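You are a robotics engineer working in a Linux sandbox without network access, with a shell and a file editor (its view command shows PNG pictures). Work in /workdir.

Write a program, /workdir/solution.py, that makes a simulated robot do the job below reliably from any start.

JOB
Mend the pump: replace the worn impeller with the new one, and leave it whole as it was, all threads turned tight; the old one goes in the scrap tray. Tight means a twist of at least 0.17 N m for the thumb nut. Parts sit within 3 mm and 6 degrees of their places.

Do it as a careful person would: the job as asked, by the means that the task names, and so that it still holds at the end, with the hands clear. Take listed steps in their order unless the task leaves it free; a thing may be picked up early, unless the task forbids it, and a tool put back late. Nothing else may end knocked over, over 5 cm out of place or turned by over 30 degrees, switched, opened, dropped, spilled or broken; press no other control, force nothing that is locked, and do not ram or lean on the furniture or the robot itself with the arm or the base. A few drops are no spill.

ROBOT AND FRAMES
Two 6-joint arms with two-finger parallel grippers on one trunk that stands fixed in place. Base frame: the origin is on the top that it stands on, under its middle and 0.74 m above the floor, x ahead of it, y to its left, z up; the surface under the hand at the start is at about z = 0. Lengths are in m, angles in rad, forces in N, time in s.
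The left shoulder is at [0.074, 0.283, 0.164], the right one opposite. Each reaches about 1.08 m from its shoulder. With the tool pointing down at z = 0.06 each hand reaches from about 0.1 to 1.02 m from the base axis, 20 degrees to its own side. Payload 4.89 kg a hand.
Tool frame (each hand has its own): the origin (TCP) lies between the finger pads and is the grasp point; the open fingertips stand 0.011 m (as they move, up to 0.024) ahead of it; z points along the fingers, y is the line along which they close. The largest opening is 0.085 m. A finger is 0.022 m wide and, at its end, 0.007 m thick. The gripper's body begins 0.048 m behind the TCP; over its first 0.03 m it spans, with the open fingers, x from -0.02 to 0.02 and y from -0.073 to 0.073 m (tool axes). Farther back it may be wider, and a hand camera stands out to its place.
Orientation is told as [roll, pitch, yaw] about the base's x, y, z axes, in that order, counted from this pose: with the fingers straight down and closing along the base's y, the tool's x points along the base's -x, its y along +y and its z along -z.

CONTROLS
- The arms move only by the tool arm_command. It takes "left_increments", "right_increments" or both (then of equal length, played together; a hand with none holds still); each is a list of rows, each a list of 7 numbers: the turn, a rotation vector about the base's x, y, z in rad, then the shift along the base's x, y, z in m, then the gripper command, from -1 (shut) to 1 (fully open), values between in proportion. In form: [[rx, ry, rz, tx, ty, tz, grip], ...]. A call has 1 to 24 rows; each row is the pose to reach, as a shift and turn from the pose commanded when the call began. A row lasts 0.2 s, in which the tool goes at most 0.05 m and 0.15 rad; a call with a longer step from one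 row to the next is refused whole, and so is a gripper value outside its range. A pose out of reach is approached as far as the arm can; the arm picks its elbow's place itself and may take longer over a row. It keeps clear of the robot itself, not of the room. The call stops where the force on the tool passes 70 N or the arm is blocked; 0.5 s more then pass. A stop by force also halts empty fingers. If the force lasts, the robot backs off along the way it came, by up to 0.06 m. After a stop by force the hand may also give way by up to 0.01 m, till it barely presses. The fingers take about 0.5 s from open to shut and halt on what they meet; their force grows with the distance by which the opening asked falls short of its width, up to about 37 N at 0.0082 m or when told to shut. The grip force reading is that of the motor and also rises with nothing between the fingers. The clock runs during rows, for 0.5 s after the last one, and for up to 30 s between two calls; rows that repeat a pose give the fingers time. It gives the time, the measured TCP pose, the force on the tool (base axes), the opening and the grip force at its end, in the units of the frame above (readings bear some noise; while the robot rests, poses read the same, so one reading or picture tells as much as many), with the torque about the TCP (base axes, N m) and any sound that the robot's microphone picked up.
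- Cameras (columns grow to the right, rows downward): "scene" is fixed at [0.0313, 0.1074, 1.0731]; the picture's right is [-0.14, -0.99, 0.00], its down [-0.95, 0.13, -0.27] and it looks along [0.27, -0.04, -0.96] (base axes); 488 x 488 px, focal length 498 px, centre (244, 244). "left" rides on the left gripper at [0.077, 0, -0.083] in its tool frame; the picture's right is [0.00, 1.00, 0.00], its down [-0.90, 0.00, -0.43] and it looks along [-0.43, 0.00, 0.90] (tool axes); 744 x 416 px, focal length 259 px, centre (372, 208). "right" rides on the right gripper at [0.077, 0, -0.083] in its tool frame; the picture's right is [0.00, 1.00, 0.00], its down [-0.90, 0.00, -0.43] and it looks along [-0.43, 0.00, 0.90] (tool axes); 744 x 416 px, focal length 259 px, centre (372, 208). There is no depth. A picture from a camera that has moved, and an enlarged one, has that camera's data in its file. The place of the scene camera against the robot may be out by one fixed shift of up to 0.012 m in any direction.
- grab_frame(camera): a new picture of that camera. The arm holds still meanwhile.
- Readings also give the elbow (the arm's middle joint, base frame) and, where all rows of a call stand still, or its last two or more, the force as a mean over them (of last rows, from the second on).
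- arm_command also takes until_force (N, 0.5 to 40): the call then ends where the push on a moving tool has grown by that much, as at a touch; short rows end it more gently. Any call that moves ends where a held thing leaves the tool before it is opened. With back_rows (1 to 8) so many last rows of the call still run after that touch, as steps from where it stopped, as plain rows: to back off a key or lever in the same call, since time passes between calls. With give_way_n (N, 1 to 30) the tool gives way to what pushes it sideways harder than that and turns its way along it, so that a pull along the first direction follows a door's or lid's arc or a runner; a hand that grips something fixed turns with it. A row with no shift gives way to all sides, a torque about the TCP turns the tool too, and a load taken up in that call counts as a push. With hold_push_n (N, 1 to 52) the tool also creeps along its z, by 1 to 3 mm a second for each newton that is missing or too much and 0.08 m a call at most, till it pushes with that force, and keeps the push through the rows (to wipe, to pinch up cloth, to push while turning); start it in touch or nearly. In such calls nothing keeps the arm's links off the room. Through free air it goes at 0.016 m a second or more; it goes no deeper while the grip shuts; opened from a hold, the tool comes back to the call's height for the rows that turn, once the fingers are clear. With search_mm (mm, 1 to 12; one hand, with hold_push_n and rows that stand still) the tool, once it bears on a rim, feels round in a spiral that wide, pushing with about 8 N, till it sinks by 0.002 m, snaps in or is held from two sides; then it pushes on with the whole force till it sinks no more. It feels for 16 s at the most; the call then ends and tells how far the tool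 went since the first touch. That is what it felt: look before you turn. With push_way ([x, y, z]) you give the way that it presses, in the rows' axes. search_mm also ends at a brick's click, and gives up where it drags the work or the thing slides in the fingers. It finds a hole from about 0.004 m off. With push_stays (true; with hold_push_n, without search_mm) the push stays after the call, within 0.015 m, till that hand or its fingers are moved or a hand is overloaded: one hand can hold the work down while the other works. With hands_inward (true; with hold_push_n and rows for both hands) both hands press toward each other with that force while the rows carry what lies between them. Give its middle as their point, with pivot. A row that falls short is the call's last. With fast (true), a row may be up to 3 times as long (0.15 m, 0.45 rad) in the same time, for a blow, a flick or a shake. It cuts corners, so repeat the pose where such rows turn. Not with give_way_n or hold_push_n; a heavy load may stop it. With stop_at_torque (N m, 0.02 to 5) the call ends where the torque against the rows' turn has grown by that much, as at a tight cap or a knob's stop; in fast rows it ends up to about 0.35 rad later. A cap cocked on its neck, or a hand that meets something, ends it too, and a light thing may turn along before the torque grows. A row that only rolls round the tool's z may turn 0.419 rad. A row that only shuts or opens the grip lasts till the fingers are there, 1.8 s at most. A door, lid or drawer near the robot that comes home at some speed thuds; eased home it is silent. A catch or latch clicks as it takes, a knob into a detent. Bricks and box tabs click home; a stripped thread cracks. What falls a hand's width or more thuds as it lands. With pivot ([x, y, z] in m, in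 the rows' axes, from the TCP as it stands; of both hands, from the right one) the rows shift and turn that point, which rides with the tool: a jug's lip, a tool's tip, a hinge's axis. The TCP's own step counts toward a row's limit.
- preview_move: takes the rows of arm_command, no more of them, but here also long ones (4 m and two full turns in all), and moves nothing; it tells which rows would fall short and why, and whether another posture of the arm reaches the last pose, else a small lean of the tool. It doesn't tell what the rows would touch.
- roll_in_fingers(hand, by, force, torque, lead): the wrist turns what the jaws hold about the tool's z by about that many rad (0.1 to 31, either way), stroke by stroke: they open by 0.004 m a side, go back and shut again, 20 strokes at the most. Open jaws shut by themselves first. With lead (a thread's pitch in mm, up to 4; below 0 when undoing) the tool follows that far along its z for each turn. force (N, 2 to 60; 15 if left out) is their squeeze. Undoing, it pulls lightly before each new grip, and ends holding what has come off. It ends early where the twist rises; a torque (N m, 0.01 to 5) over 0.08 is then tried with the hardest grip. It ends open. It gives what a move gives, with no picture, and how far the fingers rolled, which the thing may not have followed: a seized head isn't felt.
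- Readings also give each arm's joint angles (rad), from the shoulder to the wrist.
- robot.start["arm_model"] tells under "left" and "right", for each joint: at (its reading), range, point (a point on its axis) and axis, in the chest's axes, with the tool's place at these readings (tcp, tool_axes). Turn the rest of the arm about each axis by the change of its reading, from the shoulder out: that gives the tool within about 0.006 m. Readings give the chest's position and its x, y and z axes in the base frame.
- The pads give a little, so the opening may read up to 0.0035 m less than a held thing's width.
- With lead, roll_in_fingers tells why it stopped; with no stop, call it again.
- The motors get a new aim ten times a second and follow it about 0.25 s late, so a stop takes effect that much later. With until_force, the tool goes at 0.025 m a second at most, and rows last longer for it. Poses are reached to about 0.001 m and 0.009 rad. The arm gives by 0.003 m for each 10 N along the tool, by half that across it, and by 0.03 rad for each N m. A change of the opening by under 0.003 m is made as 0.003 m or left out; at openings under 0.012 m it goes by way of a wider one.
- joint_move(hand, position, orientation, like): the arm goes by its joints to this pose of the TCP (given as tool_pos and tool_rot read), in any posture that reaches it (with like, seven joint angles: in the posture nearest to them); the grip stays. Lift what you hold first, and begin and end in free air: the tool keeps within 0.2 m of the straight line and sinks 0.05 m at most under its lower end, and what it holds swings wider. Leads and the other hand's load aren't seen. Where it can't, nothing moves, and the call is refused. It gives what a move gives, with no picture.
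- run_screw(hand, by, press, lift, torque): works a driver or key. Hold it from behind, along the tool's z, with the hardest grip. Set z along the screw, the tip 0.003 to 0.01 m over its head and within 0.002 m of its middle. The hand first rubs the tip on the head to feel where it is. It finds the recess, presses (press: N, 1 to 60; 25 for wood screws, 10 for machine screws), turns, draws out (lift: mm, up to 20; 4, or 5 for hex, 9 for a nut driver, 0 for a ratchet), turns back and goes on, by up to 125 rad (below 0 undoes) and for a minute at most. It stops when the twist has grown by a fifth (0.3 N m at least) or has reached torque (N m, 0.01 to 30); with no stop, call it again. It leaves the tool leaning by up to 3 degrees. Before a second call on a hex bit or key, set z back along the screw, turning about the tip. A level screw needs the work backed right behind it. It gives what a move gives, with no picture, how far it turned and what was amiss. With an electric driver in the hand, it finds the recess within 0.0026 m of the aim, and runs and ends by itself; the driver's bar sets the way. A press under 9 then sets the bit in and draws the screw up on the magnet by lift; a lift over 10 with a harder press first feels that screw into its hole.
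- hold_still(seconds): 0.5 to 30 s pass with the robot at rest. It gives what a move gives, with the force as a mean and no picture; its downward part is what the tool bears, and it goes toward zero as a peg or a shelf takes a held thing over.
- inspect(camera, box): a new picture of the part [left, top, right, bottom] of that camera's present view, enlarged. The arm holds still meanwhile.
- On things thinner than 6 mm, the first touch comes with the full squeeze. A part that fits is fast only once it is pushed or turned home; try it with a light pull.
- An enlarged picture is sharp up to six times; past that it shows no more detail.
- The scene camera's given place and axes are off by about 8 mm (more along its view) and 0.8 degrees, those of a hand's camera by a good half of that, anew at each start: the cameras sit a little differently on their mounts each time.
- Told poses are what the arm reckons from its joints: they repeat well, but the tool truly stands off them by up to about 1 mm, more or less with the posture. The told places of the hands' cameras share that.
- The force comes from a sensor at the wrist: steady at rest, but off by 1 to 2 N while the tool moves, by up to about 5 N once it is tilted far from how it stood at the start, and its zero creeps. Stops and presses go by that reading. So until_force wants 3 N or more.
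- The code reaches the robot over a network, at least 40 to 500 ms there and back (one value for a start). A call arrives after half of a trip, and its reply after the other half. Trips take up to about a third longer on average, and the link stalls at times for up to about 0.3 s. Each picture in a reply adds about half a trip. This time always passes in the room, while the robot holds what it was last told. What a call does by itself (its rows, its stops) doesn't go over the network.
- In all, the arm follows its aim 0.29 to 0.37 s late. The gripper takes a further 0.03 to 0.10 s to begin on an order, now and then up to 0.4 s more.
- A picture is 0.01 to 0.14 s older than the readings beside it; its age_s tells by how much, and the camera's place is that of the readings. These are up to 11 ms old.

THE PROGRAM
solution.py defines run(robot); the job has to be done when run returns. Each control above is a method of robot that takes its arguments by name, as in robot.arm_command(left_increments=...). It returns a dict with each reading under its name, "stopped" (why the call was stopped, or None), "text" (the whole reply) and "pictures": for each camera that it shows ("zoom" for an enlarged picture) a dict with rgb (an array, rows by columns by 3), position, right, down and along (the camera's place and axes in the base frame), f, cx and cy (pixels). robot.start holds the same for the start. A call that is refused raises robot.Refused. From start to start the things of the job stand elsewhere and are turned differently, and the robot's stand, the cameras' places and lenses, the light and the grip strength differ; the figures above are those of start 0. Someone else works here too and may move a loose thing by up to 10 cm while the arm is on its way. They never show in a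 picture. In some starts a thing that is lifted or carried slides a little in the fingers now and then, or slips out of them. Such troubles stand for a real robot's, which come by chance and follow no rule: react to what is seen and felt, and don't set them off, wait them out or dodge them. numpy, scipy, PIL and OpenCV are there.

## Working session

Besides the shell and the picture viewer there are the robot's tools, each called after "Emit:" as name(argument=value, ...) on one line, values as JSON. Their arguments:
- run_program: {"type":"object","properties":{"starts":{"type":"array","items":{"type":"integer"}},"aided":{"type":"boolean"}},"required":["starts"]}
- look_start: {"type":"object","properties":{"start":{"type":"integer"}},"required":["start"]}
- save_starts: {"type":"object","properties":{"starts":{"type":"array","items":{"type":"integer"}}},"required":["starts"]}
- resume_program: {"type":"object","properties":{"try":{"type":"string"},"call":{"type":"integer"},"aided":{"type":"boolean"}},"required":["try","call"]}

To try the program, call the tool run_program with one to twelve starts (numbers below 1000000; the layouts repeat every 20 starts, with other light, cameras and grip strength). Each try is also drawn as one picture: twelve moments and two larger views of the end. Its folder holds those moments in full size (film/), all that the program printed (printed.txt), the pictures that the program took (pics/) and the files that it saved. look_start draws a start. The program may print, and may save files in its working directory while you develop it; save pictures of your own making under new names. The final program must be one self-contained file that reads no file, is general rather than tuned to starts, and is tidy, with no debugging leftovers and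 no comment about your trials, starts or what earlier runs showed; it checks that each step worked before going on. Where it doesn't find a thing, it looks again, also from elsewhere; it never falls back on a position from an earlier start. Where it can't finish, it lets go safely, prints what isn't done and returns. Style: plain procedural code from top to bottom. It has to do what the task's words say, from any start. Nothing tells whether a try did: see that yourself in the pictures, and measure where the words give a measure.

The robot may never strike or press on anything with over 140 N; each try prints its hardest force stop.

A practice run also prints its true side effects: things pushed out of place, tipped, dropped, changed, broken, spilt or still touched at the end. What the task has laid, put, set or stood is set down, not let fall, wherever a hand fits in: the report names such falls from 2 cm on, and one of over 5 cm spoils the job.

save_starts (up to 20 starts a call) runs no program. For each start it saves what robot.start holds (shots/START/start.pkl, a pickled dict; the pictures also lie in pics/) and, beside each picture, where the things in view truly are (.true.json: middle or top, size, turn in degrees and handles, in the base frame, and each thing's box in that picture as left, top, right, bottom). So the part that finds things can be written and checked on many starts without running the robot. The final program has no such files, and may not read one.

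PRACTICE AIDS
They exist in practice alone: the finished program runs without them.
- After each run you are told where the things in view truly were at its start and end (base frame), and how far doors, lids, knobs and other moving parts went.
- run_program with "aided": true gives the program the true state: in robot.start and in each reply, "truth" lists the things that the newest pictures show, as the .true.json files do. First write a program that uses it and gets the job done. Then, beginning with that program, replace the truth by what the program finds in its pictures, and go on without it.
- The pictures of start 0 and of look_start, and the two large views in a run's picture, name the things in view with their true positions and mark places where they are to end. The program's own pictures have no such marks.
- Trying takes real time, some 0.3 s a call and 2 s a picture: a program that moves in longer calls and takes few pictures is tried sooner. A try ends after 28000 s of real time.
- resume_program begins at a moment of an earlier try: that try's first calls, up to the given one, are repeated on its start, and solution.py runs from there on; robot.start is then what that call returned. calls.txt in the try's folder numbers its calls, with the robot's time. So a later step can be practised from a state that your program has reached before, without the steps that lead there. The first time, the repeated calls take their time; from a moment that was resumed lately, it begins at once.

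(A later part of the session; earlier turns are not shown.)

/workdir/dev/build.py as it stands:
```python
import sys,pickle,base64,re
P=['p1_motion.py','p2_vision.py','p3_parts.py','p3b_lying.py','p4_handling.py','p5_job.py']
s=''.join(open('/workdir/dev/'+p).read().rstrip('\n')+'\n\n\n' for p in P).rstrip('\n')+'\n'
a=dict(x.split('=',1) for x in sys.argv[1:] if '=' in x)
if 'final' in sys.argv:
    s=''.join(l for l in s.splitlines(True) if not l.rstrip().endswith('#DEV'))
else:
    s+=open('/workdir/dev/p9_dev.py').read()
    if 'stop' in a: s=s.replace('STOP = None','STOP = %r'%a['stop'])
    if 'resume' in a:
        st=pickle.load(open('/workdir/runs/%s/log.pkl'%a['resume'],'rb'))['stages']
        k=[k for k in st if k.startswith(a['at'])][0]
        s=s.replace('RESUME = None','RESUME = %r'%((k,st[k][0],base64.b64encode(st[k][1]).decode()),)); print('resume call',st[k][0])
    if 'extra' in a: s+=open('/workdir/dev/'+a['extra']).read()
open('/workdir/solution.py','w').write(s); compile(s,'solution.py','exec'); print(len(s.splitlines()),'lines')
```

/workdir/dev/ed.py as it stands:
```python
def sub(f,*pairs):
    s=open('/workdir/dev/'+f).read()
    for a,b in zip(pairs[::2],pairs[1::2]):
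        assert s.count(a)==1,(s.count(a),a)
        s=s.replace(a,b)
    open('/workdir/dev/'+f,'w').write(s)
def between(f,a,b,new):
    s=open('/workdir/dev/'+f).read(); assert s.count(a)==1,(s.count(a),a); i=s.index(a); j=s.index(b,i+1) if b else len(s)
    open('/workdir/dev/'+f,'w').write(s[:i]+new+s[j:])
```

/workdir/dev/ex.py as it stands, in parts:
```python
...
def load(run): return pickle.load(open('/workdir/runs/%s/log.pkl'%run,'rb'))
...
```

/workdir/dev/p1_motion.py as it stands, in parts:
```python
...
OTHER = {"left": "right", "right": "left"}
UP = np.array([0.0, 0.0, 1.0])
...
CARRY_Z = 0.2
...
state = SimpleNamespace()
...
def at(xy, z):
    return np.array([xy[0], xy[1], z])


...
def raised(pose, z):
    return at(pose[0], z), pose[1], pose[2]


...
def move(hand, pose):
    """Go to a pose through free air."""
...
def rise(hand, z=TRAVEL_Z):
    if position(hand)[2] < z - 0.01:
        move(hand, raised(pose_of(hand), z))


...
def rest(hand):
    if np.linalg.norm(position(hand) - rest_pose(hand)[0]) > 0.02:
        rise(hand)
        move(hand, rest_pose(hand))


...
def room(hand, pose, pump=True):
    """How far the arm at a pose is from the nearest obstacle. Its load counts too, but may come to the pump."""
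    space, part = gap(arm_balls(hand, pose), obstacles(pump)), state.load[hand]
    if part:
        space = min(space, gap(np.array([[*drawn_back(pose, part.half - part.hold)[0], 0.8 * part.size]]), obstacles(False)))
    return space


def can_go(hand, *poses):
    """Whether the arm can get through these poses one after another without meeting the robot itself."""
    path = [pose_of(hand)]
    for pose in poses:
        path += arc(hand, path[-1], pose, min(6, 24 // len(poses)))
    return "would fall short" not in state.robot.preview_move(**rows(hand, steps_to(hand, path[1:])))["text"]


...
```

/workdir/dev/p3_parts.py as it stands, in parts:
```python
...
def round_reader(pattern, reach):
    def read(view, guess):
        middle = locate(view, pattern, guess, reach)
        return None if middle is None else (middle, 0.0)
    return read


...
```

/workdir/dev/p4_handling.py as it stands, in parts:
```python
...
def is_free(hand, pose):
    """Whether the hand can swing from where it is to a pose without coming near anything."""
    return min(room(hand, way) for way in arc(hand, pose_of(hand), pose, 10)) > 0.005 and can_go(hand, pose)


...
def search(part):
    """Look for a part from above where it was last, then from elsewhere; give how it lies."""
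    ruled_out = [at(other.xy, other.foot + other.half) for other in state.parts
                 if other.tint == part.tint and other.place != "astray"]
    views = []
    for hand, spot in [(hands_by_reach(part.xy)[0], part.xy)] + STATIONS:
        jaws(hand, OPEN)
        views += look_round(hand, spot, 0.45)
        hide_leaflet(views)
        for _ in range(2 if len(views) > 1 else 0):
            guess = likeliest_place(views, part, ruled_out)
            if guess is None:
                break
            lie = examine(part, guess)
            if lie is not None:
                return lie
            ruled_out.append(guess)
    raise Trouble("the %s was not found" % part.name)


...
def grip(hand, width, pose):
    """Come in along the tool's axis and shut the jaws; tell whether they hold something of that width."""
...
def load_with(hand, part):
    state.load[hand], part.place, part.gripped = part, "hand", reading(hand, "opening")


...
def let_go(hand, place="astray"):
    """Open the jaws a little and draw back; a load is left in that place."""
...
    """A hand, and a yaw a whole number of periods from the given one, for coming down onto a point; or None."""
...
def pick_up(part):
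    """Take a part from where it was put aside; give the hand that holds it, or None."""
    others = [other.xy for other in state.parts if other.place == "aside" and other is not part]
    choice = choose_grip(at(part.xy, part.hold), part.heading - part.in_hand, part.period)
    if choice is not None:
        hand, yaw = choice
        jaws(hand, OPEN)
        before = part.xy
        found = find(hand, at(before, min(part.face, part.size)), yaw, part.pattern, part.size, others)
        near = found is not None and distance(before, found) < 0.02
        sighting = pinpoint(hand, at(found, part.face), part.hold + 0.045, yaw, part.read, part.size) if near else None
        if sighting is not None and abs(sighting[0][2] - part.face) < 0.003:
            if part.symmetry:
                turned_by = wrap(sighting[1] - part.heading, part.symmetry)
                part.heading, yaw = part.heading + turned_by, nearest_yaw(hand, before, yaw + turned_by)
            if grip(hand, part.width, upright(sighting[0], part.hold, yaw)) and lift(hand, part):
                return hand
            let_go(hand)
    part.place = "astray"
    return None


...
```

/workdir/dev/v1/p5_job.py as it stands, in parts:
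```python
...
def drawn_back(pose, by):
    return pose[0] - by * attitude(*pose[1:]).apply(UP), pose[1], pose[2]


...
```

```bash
        raise Trouble("the %s met no ground" % state.load[hand].name)
    note("down", state.load[hand].name, position(hand)) #DEV
    let_go(hand, place)


def put_aside(hand):
    part, refused = state.load[hand], []
    rest(OTHER[hand])
    for xy in free_spots(hand, part):
        if len(refused) > 8:
            break
        if any(distance(xy, other) < 0.08 for other in refused):
            continue
        yaw = nearest_yaw(hand, xy, tool_yaw(hand), np.pi)
        pose = standing_pose(hand, part, at(xy, 0.0), yaw)
        poses = [upright(xy, part.hold, neutral_yaw(hand, xy) + turn) for turn in np.linspace(-2.4, 2.4, 7)]
        if min(room(hand, way) for way in [pose, drawn_back(pose, 0.045), *poses]) < 0.03:
            continue
        look = upright(xy + stand_off(hand) * heading(yaw), TRAVEL_Z, yaw)
        if can_reach(hand, pose) and can_reach(hand, look):
            travel(hand, look)
            if locate(photo(hand), BARE_MAT, at(xy, 0.0), 0.002) is not None:
                part.foot = 0.0
                return set_down(hand, pose, "aside")
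        refused.append(xy)
    raise Trouble("there is no room for the %s" % part.name)


# ---------------------------------------------------------------- parts that have gone astray

def plan_grips(part, foot, turn):
    """Ways to take a part as it lies, as (hand, pose, by the handle, cocked); the plainest and roomiest first."""
    lowest = (foot + turn.apply(np.vstack(part.shape)))[:, 2].min()
    plans = []
    for by_handle, yaw, cocked in product((True, False), np.arange(0, 6.28, part.period), np.radians([0, 20, -20, 40, 65, 90, -90])):
        point, tool = grasp(part, foot, turn, by_handle, yaw, cocked)
        wide = 0.013 + (part.width if by_handle else part.underside[2]) / 2
        fingertips = point + tool.apply(list(product((-0.011, 0.011), (-wide, wide), [FINGER_LENGTH - 0.002])))
        leaning = np.arccos(np.clip(-tool.apply(UP)[2], -1, 1))
        if leaning > 0.65 or fingertips[:, 2].min() < lowest + 0.002 or abs(cocked) > 0.8 and part.underside[0] and not by_handle:
            continue
        passes = 0 if by_handle and abs(cocked) < 0.8 else 1 + by_handle
        for hand in SIDE:
            pose = as_pose(hand, point, tool)
            space = min(room(hand, way) for way in [pose, *way_in(pose)])
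            cost = passes + 0.6 * abs(cocked) + 0.3 * (cocked < 0) + 0.3 * leaning - 20 * min(space, 0.03)
            if space > 0:
                plans.append((cost + abs(distance(point, arm_base(hand)) - 0.5) + state.luck.uniform(0, 0.2 * part.misses),
                              hand, pose, by_handle, cocked))
    return [plan[1:] for plan in sorted(plans, key=lambda plan: plan[0])]


def meetings(giver, part, by_handle, cocked):
    """Poses (giver's, taker's) in which both hands lean alike and hold a part by its two ends."""
    held = grasp(part, STILL, Rotation.identity(), by_handle, 0.0, cocked)[1]
    spots = ((0.5, 0.0, 0.3), (0.5, 0.0, 0.42), (0.6, 0.0, 0.48))
    for spot, side, yaw in product(spots, SIDE[giver] * np.radians([120, 60, 90]), (np.pi, 0.0)):
        tool = attitude(side + np.pi * (cocked >= 0), np.cross(UP, at(heading(side), 0.0)) * (np.pi - abs(cocked)) / 2)
        yield (as_pose(giver, *grasp(part, np.array(spot), tool * held.inv(), by_handle, 0.0, cocked)),
               as_pose(OTHER[giver], *grasp(part, np.array(spot), tool * held.inv(), not by_handle, yaw, 0.0)))


def pass_over(giver, part, by_handle, cocked):
    """Let the other hand take a part by its free end."""
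    taker = OTHER[giver]
    rise(giver)
    for offer, pose in meetings(giver, part, by_handle, cocked):
        path = [raised(drawn_back(pose, 0.1), 0.5), drawn_back(pose, 0.1), pose]
        if min(room(giver, offer), room(taker, path[1]), room(taker, pose)) < 0.03 or not can_go(giver, raised(offer, 0.5), offer):
            continue
        move(giver, raised(offer, 0.5))
        move(giver, offer)
        if not can_go(taker, *path):
            continue
        move(taker, path[0])
        move(taker, path[1])
        if grip(taker, part.underside[2] if by_handle else part.width, pose):
            state.load[giver] = None
            load_with(taker, part)
            let_go(giver)
            clear_hands()
            return
        let_go(taker)
        rest(taker)
        break
    raise Trouble("the %s could not be passed to the other hand" % part.name)


def gather(part):
    """Find a part wherever and however it lies and get its handle into a hand; give that hand, or None."""
    foot, turn = search(part)
    axis, middle = turn.apply(UP), foot + part.half * turn.apply(UP)
    part.xy, part.heading = middle[:2], yaw_and_lean(turn * FINGERS_DOWN)[0]
    if part.name != "nut" and axis[2] > 0.9 and np.linalg.norm(middle - at(state.pump.xy, part.seat + part.half)) < 0.007:
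        part.place = "pump"
        return None
    if abs(axis[2]) > 0.988:
        axis = np.sign(axis[2]) * UP
    across = turn.apply([1.0, 0.0, 0.0]) if part.name == "cover" else np.cross([-axis[1], axis[0] + 1e-9, 0.0], axis)
    turn = Rotation.align_vectors([axis, across], [UP, [1.0, 0.0, 0.0]], weights=[np.inf, 1.0])[0]
    for hand, pose, by_handle, cocked in plan_grips(part, middle - part.half * axis, turn)[:80]:
        rest(OTHER[hand])
        if not can_reach(hand, pose):
            continue
        note("gather", part.name, hand, pose, by_handle, cocked) #DEV
        width = part.width if by_handle else part.underside[2]
        jaws(hand, width + 0.013)
        travel(hand, way_in(pose)[0])
        move(hand, way_in(pose)[1])
        passed = not by_handle or abs(cocked) > 0.8
        if not (grip(hand, width, pose) and lift(hand, part, 0.0 if passed else cocked, axis[2] == 1 and cocked == 0)):
            let_go(hand)
            break
        part.misses, part.doubt = 0, STILL
        while not by_handle or abs(cocked) > 0.8:
            pass_over(hand, part, by_handle, cocked)
            hand, by_handle, cocked = OTHER[hand], not by_handle, 0.0
        return hand
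    part.misses, part.doubt = part.misses + 1, axis
    return None


def take(part):
    """Get a part's handle into a hand, wherever the part is; give that hand."""
    for _ in range(7):
        hand = {"pump": part.take_off, "aside": pick_up}.get(part.place, gather)(part)
        if hand:
            return hand
    raise Trouble("the %s could not be taken" % part.name)
''')
sub('p4_handling.py','before, face = part.xy, at(part.xy, part.face)','before = part.xy')
sub('p3b_lying.py','def fit_shape(views, part, guess, doubt=STILL):','def fit_shape(views, part, guess):','the way that doubt points is avoided','the way that was tried in vain is avoided','axis @ doubt','axis @ part.doubt',
'''    return (foot, turn) if match[0] - match[1] > 1.1 else None
''','''    sunk = distance(foot, state.pump.xy) < 0.03 and guess[2] + best[2] < min(part.seat, GASKET_Z) + part.half - 0.008
    return (foot, turn) if match[0] - match[1] > 1.1 and not sunk else None
''')
sub('t16.py','shape=sh,size=size,half','shape=sh,size=size,doubt=STILL,seat=.137,half')
E
cat > p5_job.py <<'E'
# ---------------------------------------------------------------- setting parts on the pump

def unload(hand):
    """Ease off till the hand neither presses nor pulls."""
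    for _ in range(6):
        if abs(upward_force(hand)) < 2.5:
            break
        shift(hand, upward_force(hand) / 3000 * UP)


def comes_away(hand):
    """Try what is held with a light pull; if it stays fast, go back."""
    before = upward_force(hand)
    shift(hand, 0.003 * UP)
    note("try", before, upward_force(hand), position(hand)[2]) #DEV
    if before - upward_force(hand) < 2.5:
        return True
    shift(hand, -0.003 * UP)
    return False


def line_up(hand, part):
    """Hold a part over the pump's axis, turned as it sat there; the hand's camera shows how it lies in the fingers."""
    for _ in range(2):
        face = position(hand) - (part.hold - part.face) * UP
        sighting = part.read(close_up(hand, face, part.size), face) if part.symmetry else None
        if sighting is not None:
            part.in_hand += wrap(sighting[1] - tool_yaw(hand) - part.in_hand, part.symmetry)
        yaw = nearest_yaw(hand, state.pump.xy, state.pump.heading - part.in_hand if part.symmetry else tool_yaw(hand))
        if part.symmetry and abs(wrap(state.pump.heading - part.in_hand - yaw)) > 0.001:
            yaw = nearest_yaw(hand, state.pump.xy, state.pump.heading - part.in_hand, np.pi)
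        settle(hand, upright(state.pump.xy, position(hand)[2], yaw))
    peek(hand) #DEV


def lower_into_place(hand, part, clearance, slack):
    """Feel a part down onto its seat, searching a little if it bears on something; tell whether it got there."""
    home = part.seat + part.hold
    line_up(hand, part)
    settle(hand, raised(pose_of(hand), home + clearance))
    z = touch_down(hand, home - 0.004)
    note("lower", part.name, position(hand), reading(hand, "wrist_force")) #DEV
    if z > home + slack:
        send(hand, [(STILL, STILL)] * 2, search_mm=4, hold_push_n=8)
        note("searched", position(hand), reading(hand, "wrist_force")) #DEV
    return position(hand)[2] < home + slack


def fit(part, put_on):
    """Take a part and put it on the pump; where that fails, stand it on the mat and take it anew."""
    for _ in range(5):
        hand = take(part)
        if part.square and put_on(hand, part):
            return hand
        put_aside(hand)
    raise Trouble("the %s did not go into its place" % part.name)


def remove(part):
    if part.place != "aside":
        put_aside(take(part))


# ---------------------------------------------------------------- the strainer

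def pinch_poses(hand):
    """Poses for holding the pump down by its spout, leaning out from under the flange; the plainest first."""
    spout = state.pump.heading + np.pi / 2
    out = at(heading(spout), 0.0)
    for swing, tip in product((0.0, 0.35, -0.35, 0.7, -0.7), (0.5, 0.33, 0.7)):
        tool = Rotation.from_rotvec(out * swing) * attitude(spout + np.pi, np.cross(UP, out) * tip)
        yield as_pose(hand, at(state.pump.xy, SPOUT_Z) + 0.061 * out - 0.013 * tool.apply(UP), tool)


def pull_pose(hand, strainer):
    """Round the strainer's knob, with the camera on the side away from the spout."""
    neutral = neutral_yaw(hand, state.pump.xy)
    turn = np.clip(wrap(state.pump.heading + np.pi / 2 - neutral), -2.4, 2.4)
    return upright(state.pump.xy, strainer.seat + strainer.hold, neutral + turn)


def plan_pulls(strainer):
    """Ways to stand for the pull as (puller, poses of both hands, order of arrival), the roomiest and plainest first."""
    plans = []
    for puller, holder in OTHER.items():
        strain = abs(wrap(state.pump.heading - np.pi / 2 - neutral_yaw(holder, state.pump.xy)))
        for rank, pinch in enumerate(pinch_poses(holder)):
            poses = {puller: pull_pose(puller, strainer), holder: pinch}
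            space = min(min(room(holder, way, pump=False), gap(arm_balls(holder, way), arm_balls(puller, poses[puller])))
                        for way in way_in(pinch) + [pinch])
            for first, second in OTHER.items():
                waiting = arm_balls(first, way_in(poses[first])[1] if first == holder else poses[first])
                passing = min(gap(arm_balls(second, way), waiting) for way in arc(second, rest_pose(second), way_in(poses[second])[0], 8))
                cost = 0.0007 * rank + 0.003 * strain - min(space, 0.02) - min(passing, 0.01) + 0.001 * (first == holder)
                if space > 0:
                    plans.append((cost, puller, poses, (first, second)))
    return [plan[1:] for plan in sorted(plans, key=lambda plan: plan[0])]


def take_stations(puller, poses, order):
    """Bring the puller round the knob and the holder to above the spout; tell whether that worked."""
    pull, pinch = poses[puller], poses[OTHER[puller]]
    for hand in order:
        path = way_in(poses[hand])[:2]
        if not can_go(hand, *path, *([] if hand == puller else [pinch])):
            return False
        jaws(hand, 0.05 if hand == puller else 0.035)
        for way in path:
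            move(hand, way)
        if hand == puller:
            move(hand, drawn_back(pull, 0.046))
            if locate(photo(hand), STRAINER_RIM, at(state.pump.xy, RIM_Z), 0.004) is None:
                return False
            settle(hand, drawn_back(pull, 0.03))
            if feel_to(hand, pull[0]) > 0.003:
                return False
    return can_go(OTHER[puller], pinch)


def pull_free(hand, strainer):
    """Grip the knob and pull harder step by step till the snap lets go."""
    jaws(hand, 0.0)
    start = position(hand)[2]
    for _ in range(30):
        if not holds(hand, strainer.width) or upward_force(hand) < -50:
            break
        shift(hand, 0.0015 * UP)
        note("pull", position(hand)[2], upward_force(hand)) #DEV
        if position(hand)[2] > start + 0.004 and upward_force(hand) > -6:
            return True
    unload(hand)
    return False


def hold_and_pull(puller, pinch, strainer):
    holder = OTHER[puller]
    move(holder, drawn_back(pinch, 0.03))
    done = feel_to(holder, pinch[0], 5) < 0.006 and 0.009 < jaws(holder, 0.0) < 0.019 and pull_free(puller, strainer)
    jaws(holder, 0.035)
    for way in way_in(pinch)[::-1]:
        move(holder, way)
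    if can_go(holder, rest_pose(holder)):
        rest(holder)
    return done and holds(puller, strainer.width) and lift(puller, strainer)


def pull_off(strainer):
    """Pull the strainer off with one hand while the other holds the pump down."""
    looker = hands_by_reach(state.pump.xy)[0]
    inspect_pump(looker)
    for attempt in range(12):
        plans = plan_pulls(strainer)
        if not plans:
            break
        puller = plans[attempt % len(plans)][0]
        if attempt or puller != looker:
            inspect_pump(puller)
        plans = [plan for plan in plan_pulls(strainer) if plan[0] == puller] or plans
        puller, poses, order = plans[attempt % len(plans)]
        note("plan", puller, poses[OTHER[puller]], order) #DEV
        if order[0] != puller:
            rest(puller)
        strainer.heading = state.pump.heading
        if take_stations(puller, poses, order) and hold_and_pull(puller, poses[OTHER[puller]], strainer):
            if not can_go(OTHER[puller], rest_pose(OTHER[puller])):
                clear_hands()
            return puller
        let_go(puller, "pump")
        clear_hands()
    raise Trouble("the strainer did not come off")


def snap_on(hand, strainer):
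    """Set the strainer on the pump, press it home and try it with a light pull."""
    measure_pump(hand, read_nuts, NUT_TOP, nearest_yaw(hand, state.pump.xy, state.pump.heading + np.pi / 2, np.pi))
    if not lower_into_place(hand, strainer, 0.058, 0.006):
        return False
    for _ in range(24):
        shift(hand, -0.0015 * UP)
        note("press", position(hand)[2], upward_force(hand), state.reply.get("heard")) #DEV
        if state.reply.get("heard") or upward_force(hand) > 50:
            break
    unload(hand)
    return not comes_away(hand)


def fit_strainer(strainer):
    let_go(fit(strainer, snap_on), "pump")


# ---------------------------------------------------------------- the thumb nuts
# The thread is some 40 rad long. With these strokes a nut leaves it in mid-stroke, while it is held.

STROKE = 5.2
FAST_STROKES = 7
LEAD = 0.001 / (2 * np.pi)
TIGHT = 0.27


def spin(hand, angle, step=0.4):
    """Turn a nut along its thread; tell whether it grew stiff on the way."""
    stopped = roll(hand, angle, angle * LEAD, step, stop_at_torque=0.08)
    note("spin", angle, position(hand), reading(hand, "wrist_force"), turning_torque(hand), reading(hand, "opening"), (stopped or "")[:60]) #DEV
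    return stopped is not None


def reach_for(nut):
    """Bring an open hand to above a nut on its stud."""
    hand = hands_by_reach(state.pump.xy)[0]
    jaws(hand, OPEN)
    measure_pump(hand, read_cover, COVER_Z, neutral_yaw(hand, state.pump.xy) + STROKE / 2)
    nut.xy = stud(nut.side)
    move(hand, upright(nut.xy, 0.225, tool_yaw(hand)))
    return hand


def regrip(hand, nut, turn):
    """Let go of a nut on its stud, see where it is while the wrist winds to that twist, and grip it again."""
    jaws(hand, nut.width + 0.013)
    found = pinpoint(hand, at(nut.xy, nut.foot + nut.face), position(hand)[2], tool_yaw(hand), nut.read, nut.size)
    if found is None:
        raise Trouble("a nut was lost from sight")
    nut.xy, nut.foot = found[0][:2], found[0][2] - nut.face
    yaw = neutral_yaw(hand, nut.xy) + turn
    move(hand, upright(position(hand), position(hand)[2], yaw))
    settle(hand, upright(nut.xy, nut.foot + nut.hold, yaw))
    jaws(hand, 0.0)
    if not holds(hand, nut.width):
        raise Trouble("a nut was missed")


def unscrew(nut):
    """Turn a nut off its stud. Pressing on it keeps the pump from turning along while it is tight."""
    hand = reach_for(nut)
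    for _ in range(FAST_STROKES + 5):
        regrip(hand, nut, -STROKE / 2)
        if nut.strokes == 0:
            shift(hand, -0.012 * UP, step=0.003)
            roll(hand, 0.6, step=0.03)
            unload(hand)
        nut.strokes += 1
        if nut.strokes <= FAST_STROKES:
            spin(hand, STROKE / 2 - twist(hand))
            continue
        for _ in range(8):
            spin(hand, STROKE / 8, step=0.1)
            if comes_away(hand):
                if lift(hand, nut):
                    return hand
                let_go(hand, "pump")
                return None
    raise Trouble("a nut did not come off")


def find_stud(hand, side):
    """Where the tip of a bare stud is; the pump is looked for anew if it is not where it was."""
    yaw = neutral_yaw(hand, stud(side)) + np.pi / 2
    rest(OTHER[hand])
    travel(hand, upright(stud(side) + 0.8 * stand_off(hand) * heading(yaw), 0.0, yaw))
    for _ in range(3):
        found = pinpoint(hand, at(stud(side), STUD_Z), CARRY_Z + 0.04, yaw, round_reader(STUD, 0.005), 0.035)
        if found is not None and distance(found[0], stud(side)) < 0.004:
            return found[0][:2]
        find_pump(hand, yaw)
        measure_pump(hand, read_cover, COVER_Z, yaw)
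    raise Trouble("a stud was not found")


def start_thread(hand, nut):
    """Feel a nut onto its stud, trying a little to each side, and give it a first turn; tell whether the thread took it."""
    tip = find_stud(hand, nut.side)
    yaw = neutral_yaw(hand, tip) + STROKE / 2
    move(hand, upright(tip, position(hand)[2], yaw))
    peek(hand) #DEV
    on_tip = STUD_Z + nut.hold
    for ahead, aside in ((0, 0), (1, 0), (-1, 0), (0, 1), (0, -1), (2, 0), (-2, 0), (1, 1), (-1, -1), (1, -1), (-1, 1)):
        xy = tip + 0.0009 * (ahead * heading(yaw) + aside * heading(yaw + np.pi / 2))
        settle(hand, upright(xy, on_tip + 0.005, yaw))
        z = touch_down(hand, on_tip - 0.011)
        note("stud", ahead, aside, position(hand), reading(hand, "wrist_force")) #DEV
        if z < on_tip - 0.0035:
            for _ in range(3):
                spin(hand, -STROKE / 3, step=0.15)
            if comes_away(hand):
                return False
            state.load[hand], nut.place = None, "pump"
            nut.xy, nut.foot, nut.strokes = xy, nut.seat + 0.005, FAST_STROKES - 1
            return True
        shift(hand, (on_tip + 0.005 - z) * UP)
    return False


def tighten(hand):
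    """Press on the nut, so that the pump stays, and turn it till the torque is reached."""
    shift(hand, -0.012 * UP, step=0.003)
    torques = []
    while len(torques) < 36 and (len(torques) < 3 or np.mean(torques[-3:]) < TIGHT):
        roll(hand, -0.04)
        torques.append(turning_torque(hand))
    note("tight", torques, upward_force(hand)) #DEV
    unload(hand)
    return np.mean(torques[-3:]) >= TIGHT


def fit_nut(nut):
    hand = reach_for(nut) if nut.place == "pump" else fit(nut, start_thread)
    for _ in range(FAST_STROKES + 4):
        regrip(hand, nut, STROKE / 2)
        nut.strokes -= 1
        if nut.strokes > 0:
            stiff = spin(hand, -STROKE)
        else:
            stiff = any(spin(hand, -STROKE / 2, step=0.11) for _ in range(2))
        if stiff:
            regrip(hand, nut, 0.5)
            if nut.foot < nut.seat + 0.0015 and tighten(hand):
                return let_go(hand)
    raise Trouble("a nut did not turn tight")


# ---------------------------------------------------------------- the cover and the impellers

def lift_out(part):
    """Lift out a part that sits loose on the pump's axis; the jaws close across the line of the studs."""
    hand = hands_by_reach(state.pump.xy)[0]
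    if part.name == "worn impeller":
        hand = (choose_grip(at(state.tray.xy, part.hold), 0.0, part.period) or [hand])[0]
    read, level = (read_cover, COVER_Z) if part.name == "cover" else (read_chamber, GASKET_Z)
    jaws(hand, OPEN)
    measure_pump(hand, read, level, nearest_yaw(hand, state.pump.xy, state.pump.heading, np.pi))
    part.heading = state.pump.heading
    yaw = nearest_yaw(hand, state.pump.xy, state.pump.heading, np.pi)
    if grip(hand, part.width, upright(state.pump.xy, part.seat + part.hold, yaw)) and lift(hand, part):
        return hand
    let_go(hand, "pump")
    return None


def scrap(worn):
    """Set the worn impeller down in the tray, and see that it stands there."""
    for _ in range(6):
        hand = take(worn)
        choice = choose_grip(at(state.tray.xy, worn.hold), 0.0, worn.period, [hand])
        if choice is None:
            put_aside(hand)
            continue
        for _ in range(3):
            before = state.tray.xy
            found = find(hand, at(before, 0.008), choice[1], TRAY, 0.09, z=0.0)
            if found is None:
                raise Trouble("the tray was not found")
            state.tray.xy = found
            if distance(before, found) < 0.02:
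                break
        set_down(hand, standing_pose(hand, worn, at(found, 0.004), choice[1]), "tray")
        if locate(close_up(hand, at(worn.xy, 0.01), 0.05), IN_TRAY, at(worn.xy, 0.01), 0.01) is not None:
            return
    raise Trouble("the worn impeller is not in the tray")


def seat_loosely(hand, part):
    measure_pump(hand, read_chamber, GASKET_Z, nearest_yaw(hand, state.pump.xy, state.pump.heading + np.pi / 2, np.pi))
    return lower_into_place(hand, part, 0.026, 0.003)


def fit_loose_part(part):
    let_go(fit(part, seat_loosely), "pump")


# ---------------------------------------------------------------- the job

def make_part(name, shape, seat, **facts):
    """A part's heights count from its foot, which stands at seat on the pump.

    face is the level that read looks at and hold that of the TCP on its handle, which has that width; underside tells
    where else it can be gripped, as (step from the axis, level, width). It looks the same after a turn by symmetry,
    and can be gripped anew after one by period. Its heading is the pump's while it sits there."""
    usual = dict(place="pump", xy=np.zeros(2), foot=seat, half=np.vstack(shape)[:, 2].max() / 2, heading=0.0, in_hand=0.0,
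                 symmetry=None, period=np.pi / 6, misses=0, doubt=STILL)
    return SimpleNamespace(name=name, shape=shape, seat=seat, **{**usual, **facts})


def make_parts():
    nut = dict(shape=NUT_SHAPE, seat=0.154, tint="gold", size=0.026, pattern=NUT_FACE, read=round_reader(NUT_FACE, 0.008),
               face=0.026, hold=0.040, width=0.0225, underside=(0.0, 0.012, 0.0125), take_off=unscrew, strokes=0)
    impeller = dict(shape=IMPELLER_SHAPE, seat=0.137, size=0.035, read=round_reader(HUB_FACE, 0.02),
                    face=0.024, hold=0.039, width=0.014, underside=(0.0, 0.011, 0.043), take_off=lift_out)
    return [make_part("strainer", STRAINER_SHAPE, 0.131, tint="blue", size=0.075, pattern=STRAINER_RIM, read=read_strainer,
                      face=0.054, hold=0.083, width=0.0295, underside=(0.051, 0.02, 0.003), take_off=pull_off,
                      symmetry=np.pi / 12),
            make_part("nut", side=1, **nut),
            make_part("nut", side=-1, **nut),
            make_part("cover", COVER_SHAPE, 0.150, tint="black", size=0.056, pattern=COVER_PLATE, read=read_cover,
                      face=0.002, hold=0.030, width=0.028, underside=(0.0, 0.012, 0.056), take_off=lift_out,
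                      symmetry=np.pi, period=np.pi),
            make_part("worn impeller", tint="olive", pattern=WORN_DISC, **impeller),
            make_part("new impeller", tint="orange", pattern=IMPELLER_DISC, place="astray", **impeller)]


def begin(robot):
    state.robot, state.reply, state.luck = robot, robot.start, np.random.default_rng(0)
    state.grip, state.load, state.parts = dict.fromkeys(SIDE, 1.0), dict.fromkeys(SIDE), make_parts()
    state.strainer = state.parts[0]
    state.mount = {camera: mount_of(camera, picture) for camera, picture in robot.start["pictures"].items()}
    state.gain = dict.fromkeys(state.mount, np.ones(3, np.float32))


def find_things(new):
    pump, tray, new.xy = survey()
    state.pump = SimpleNamespace(xy=pump, heading=0.0)
    state.tray = SimpleNamespace(name="tray", xy=tray)


def calibrate_cameras(*nuts):
    for hand in hands_by_reach(state.pump.xy)[::-1]:
        calibrate(hand)
    for nut in nuts:
        nut.xy = stud(nut.side)


def stand_back():
    """After a mishap: let go, put down what is carried, and bring the hands to rest."""
    for hand in sorted(SIDE, key=lambda hand: state.load[hand] is not None):
        if state.load[hand]:
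            put_aside(hand)
        elif position(hand)[2] < TRAVEL_Z - 0.01 or state.grip[hand] == -1:
            let_go(hand)
    clear_hands()


def give_up():
    """Lower what is still held till it touches, let go and bring the hands to rest."""
    for hand in SIDE:
        if state.load[hand]:
            while position(hand)[2] > 0.03 and not shift(hand, -0.06 * UP, step=0.003, until_force=4):
                pass
            let_go(hand)
    stand_back()


def run(robot):
    begin(robot)
    strainer, first_nut, second_nut, cover, worn, new = state.parts
    steps = [("find the things", find_things, new),
             ("take off the strainer", remove, strainer),
             ("measure the pump", calibrate_cameras, first_nut, second_nut),
             ("undo the first nut", remove, first_nut),
             ("undo the second nut", remove, second_nut),
             ("lift off the cover", remove, cover),
             ("put the worn impeller in the scrap tray", scrap, worn),
             ("fit the new impeller", fit_loose_part, new),
             ("put the cover back", fit_loose_part, cover),
             ("tighten the second nut", fit_nut, second_nut),
             ("tighten the first nut", fit_nut, first_nut),
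             ("snap the strainer on", fit_strainer, strainer),
             ("clear the hands", clear_hands)]
    steps = resume(steps) #DEV
    for count, (_, step, *things) in enumerate(steps):
        stage(steps, count) #DEV
        for attempt in range(5):
            try:
                if attempt:
                    stand_back()
                step(*things)
                break
            except (Trouble, robot.Refused) as trouble:
                traceback.print_exc(file=sys.stdout) #DEV
                print("Trouble: %s." % trouble)
        else:
            print("Not done: %s." % "; ".join(name for name, *_ in steps[count:]))
            try:
                give_up()
            except (Trouble, robot.Refused) as trouble:
                print("The hands could not be cleared: %s." % trouble)
            return
    print("The pump is mended.")
E
python3 - <<'E'
from ed import *
sub('p3_parts.py','''HUB_FACE = (0.7, [("orange", 0.0035, 0.012, 0.7), ("light", 0.003, 0.0055, 0.7), ("light", 0, 0.0023, -0.7)])
''','''WORN_DISC = (0.4, [("olive", 0, 0.022, 1), ("olive", 0.027, 0.035, -1)])
HUB_FACE = (0.25, [("light", 0.003, 0.0055, 0.7), ("light", 0, 0.0023, -0.7), ("mat", 0, 0.012, -1)])
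''')
sub('p4_handling.py','def choose_grip(point, yaw, period):','def choose_grip(point, yaw, period, hands=SIDE):',
'product((0.025, 0.005), hands_by_reach(point)):','product((0.025, 0.005), [hand for hand in hands_by_reach(point) if hand in hands]):')
between('p9_dev.py','def plain(x):','plain_run = run','''def plain(x):
    return {k: v for k, v in vars(x).items() if k not in ("read", "pattern", "take_off", "shape")}


def stage(steps, count):
    note("=====", steps[count][0])
    DEV.stages[steps[count][0]] = (DEV.calls, pickle.dumps(dict(
        state={k: v for k, v in vars(state).items() if k not in ("robot", "reply", "parts", "strainer", "load", "scores")},
        parts=[plain(p) for p in state.parts])))
    pickle.dump(dict(pics=DEV.pics, stages=DEV.stages), open("log.pkl", "wb"))
    if STOP and steps[count][0].startswith(STOP): raise SystemExit


def resume(steps):
    if RESUME is None: return steps
    name, DEV.calls, blob = RESUME
    saved = pickle.loads(base64.b64decode(blob))
    vars(state).update(saved["state"])
    for p, v in zip(state.parts, saved["parts"]): vars(p).update(v)
    return steps[[s[0] for s in steps].index(name):]


''')
sub('p9_dev.py','l.startswith(("Stopped", "The pump", "END", "Traceback"))])[:400])','l.startswith(("Trouble", "Not done", "The pump", "END", "The hands")) or "Error" in l])[:500])',
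'''    try:
        plain_run''','''    DEV.t0 = __import__("time").time()
    try:
        plain_run''','print("END", DEV.calls, state.reply["time_s"])','print("END", DEV.calls, state.reply["time_s"], int(__import__("time").time() - DEV.t0))')
E
python3 build.py; python3 -c "
import scipy; print(scipy.__version__)"; python3 -m pyflakes ../solution.py 2>&1 | head
```

```text
1825 lines
1.16.1
python3.13: No module named pyflakes
```

```bash
cd /workdir/dev; python3 - <<'E'
from ed import *
sub('p4_handling.py','if other.tint == part.tint and other.place != "astray"]','if other.tint == part.tint and other is not part]',
'''    turn = Rotation.align_vectors([axis, across], [UP, [1.0, 0.0, 0.0]], weights=[np.inf, 1.0])[0]
''','''    turn = Rotation.from_matrix(np.c_[np.cross(across, axis), across, axis])
''','''    across = turn.apply([1.0, 0.0, 0.0]) if part.name == "cover" else np.cross([-axis[1], axis[0] + 1e-9, 0.0], axis)
''','''    across = np.cross(axis, turn.apply([1.0, 0.0, 0.0]) if part.name == "cover" or abs(axis[2]) == 1 else -UP)
    across /= np.linalg.norm(across)
''','choose_grip(at(part.xy, part.hold), part.heading - part.in_hand, part.period)','choose_grip(at(part.xy, part.hold), part.heading, part.period)')
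between('p4_handling.py','''        path = [raised(drawn_back(pose, 0.1), 0.5)''','''        let_go(taker)''','''        if min(room(giver, offer), room(taker, pose)) < 0.03 or not is_free(giver, offer):
            continue
        move(giver, offer)
        if not (is_free(taker, drawn_back(pose, 0.1)) and can_go(taker, drawn_back(pose, 0.1), pose)):
            continue
        move(taker, drawn_back(pose, 0.1))
        if grip(taker, part.underside[2] if by_handle else part.width, pose):
            state.load[giver] = None
            load_with(taker, part)
            let_go(giver)
            move(giver, drawn_back(offer, 0.1))
            return rest(giver)
''')
sub('p4_handling.py','''    taker = OTHER[giver]
    rise(giver)''','''    taker = OTHER[giver]
    rest(taker)
    rise(giver)''')
sub('p5_job.py','TRAY, 0.09, z=0.0)','TRAY, 0.09, z=CARRY_Z + worn.hold)','round_reader(HUB_FACE, 0.02)','round_reader(HUB_FACE, 0.008)')
E
python3 build.py
```

```text
1824 lines
```

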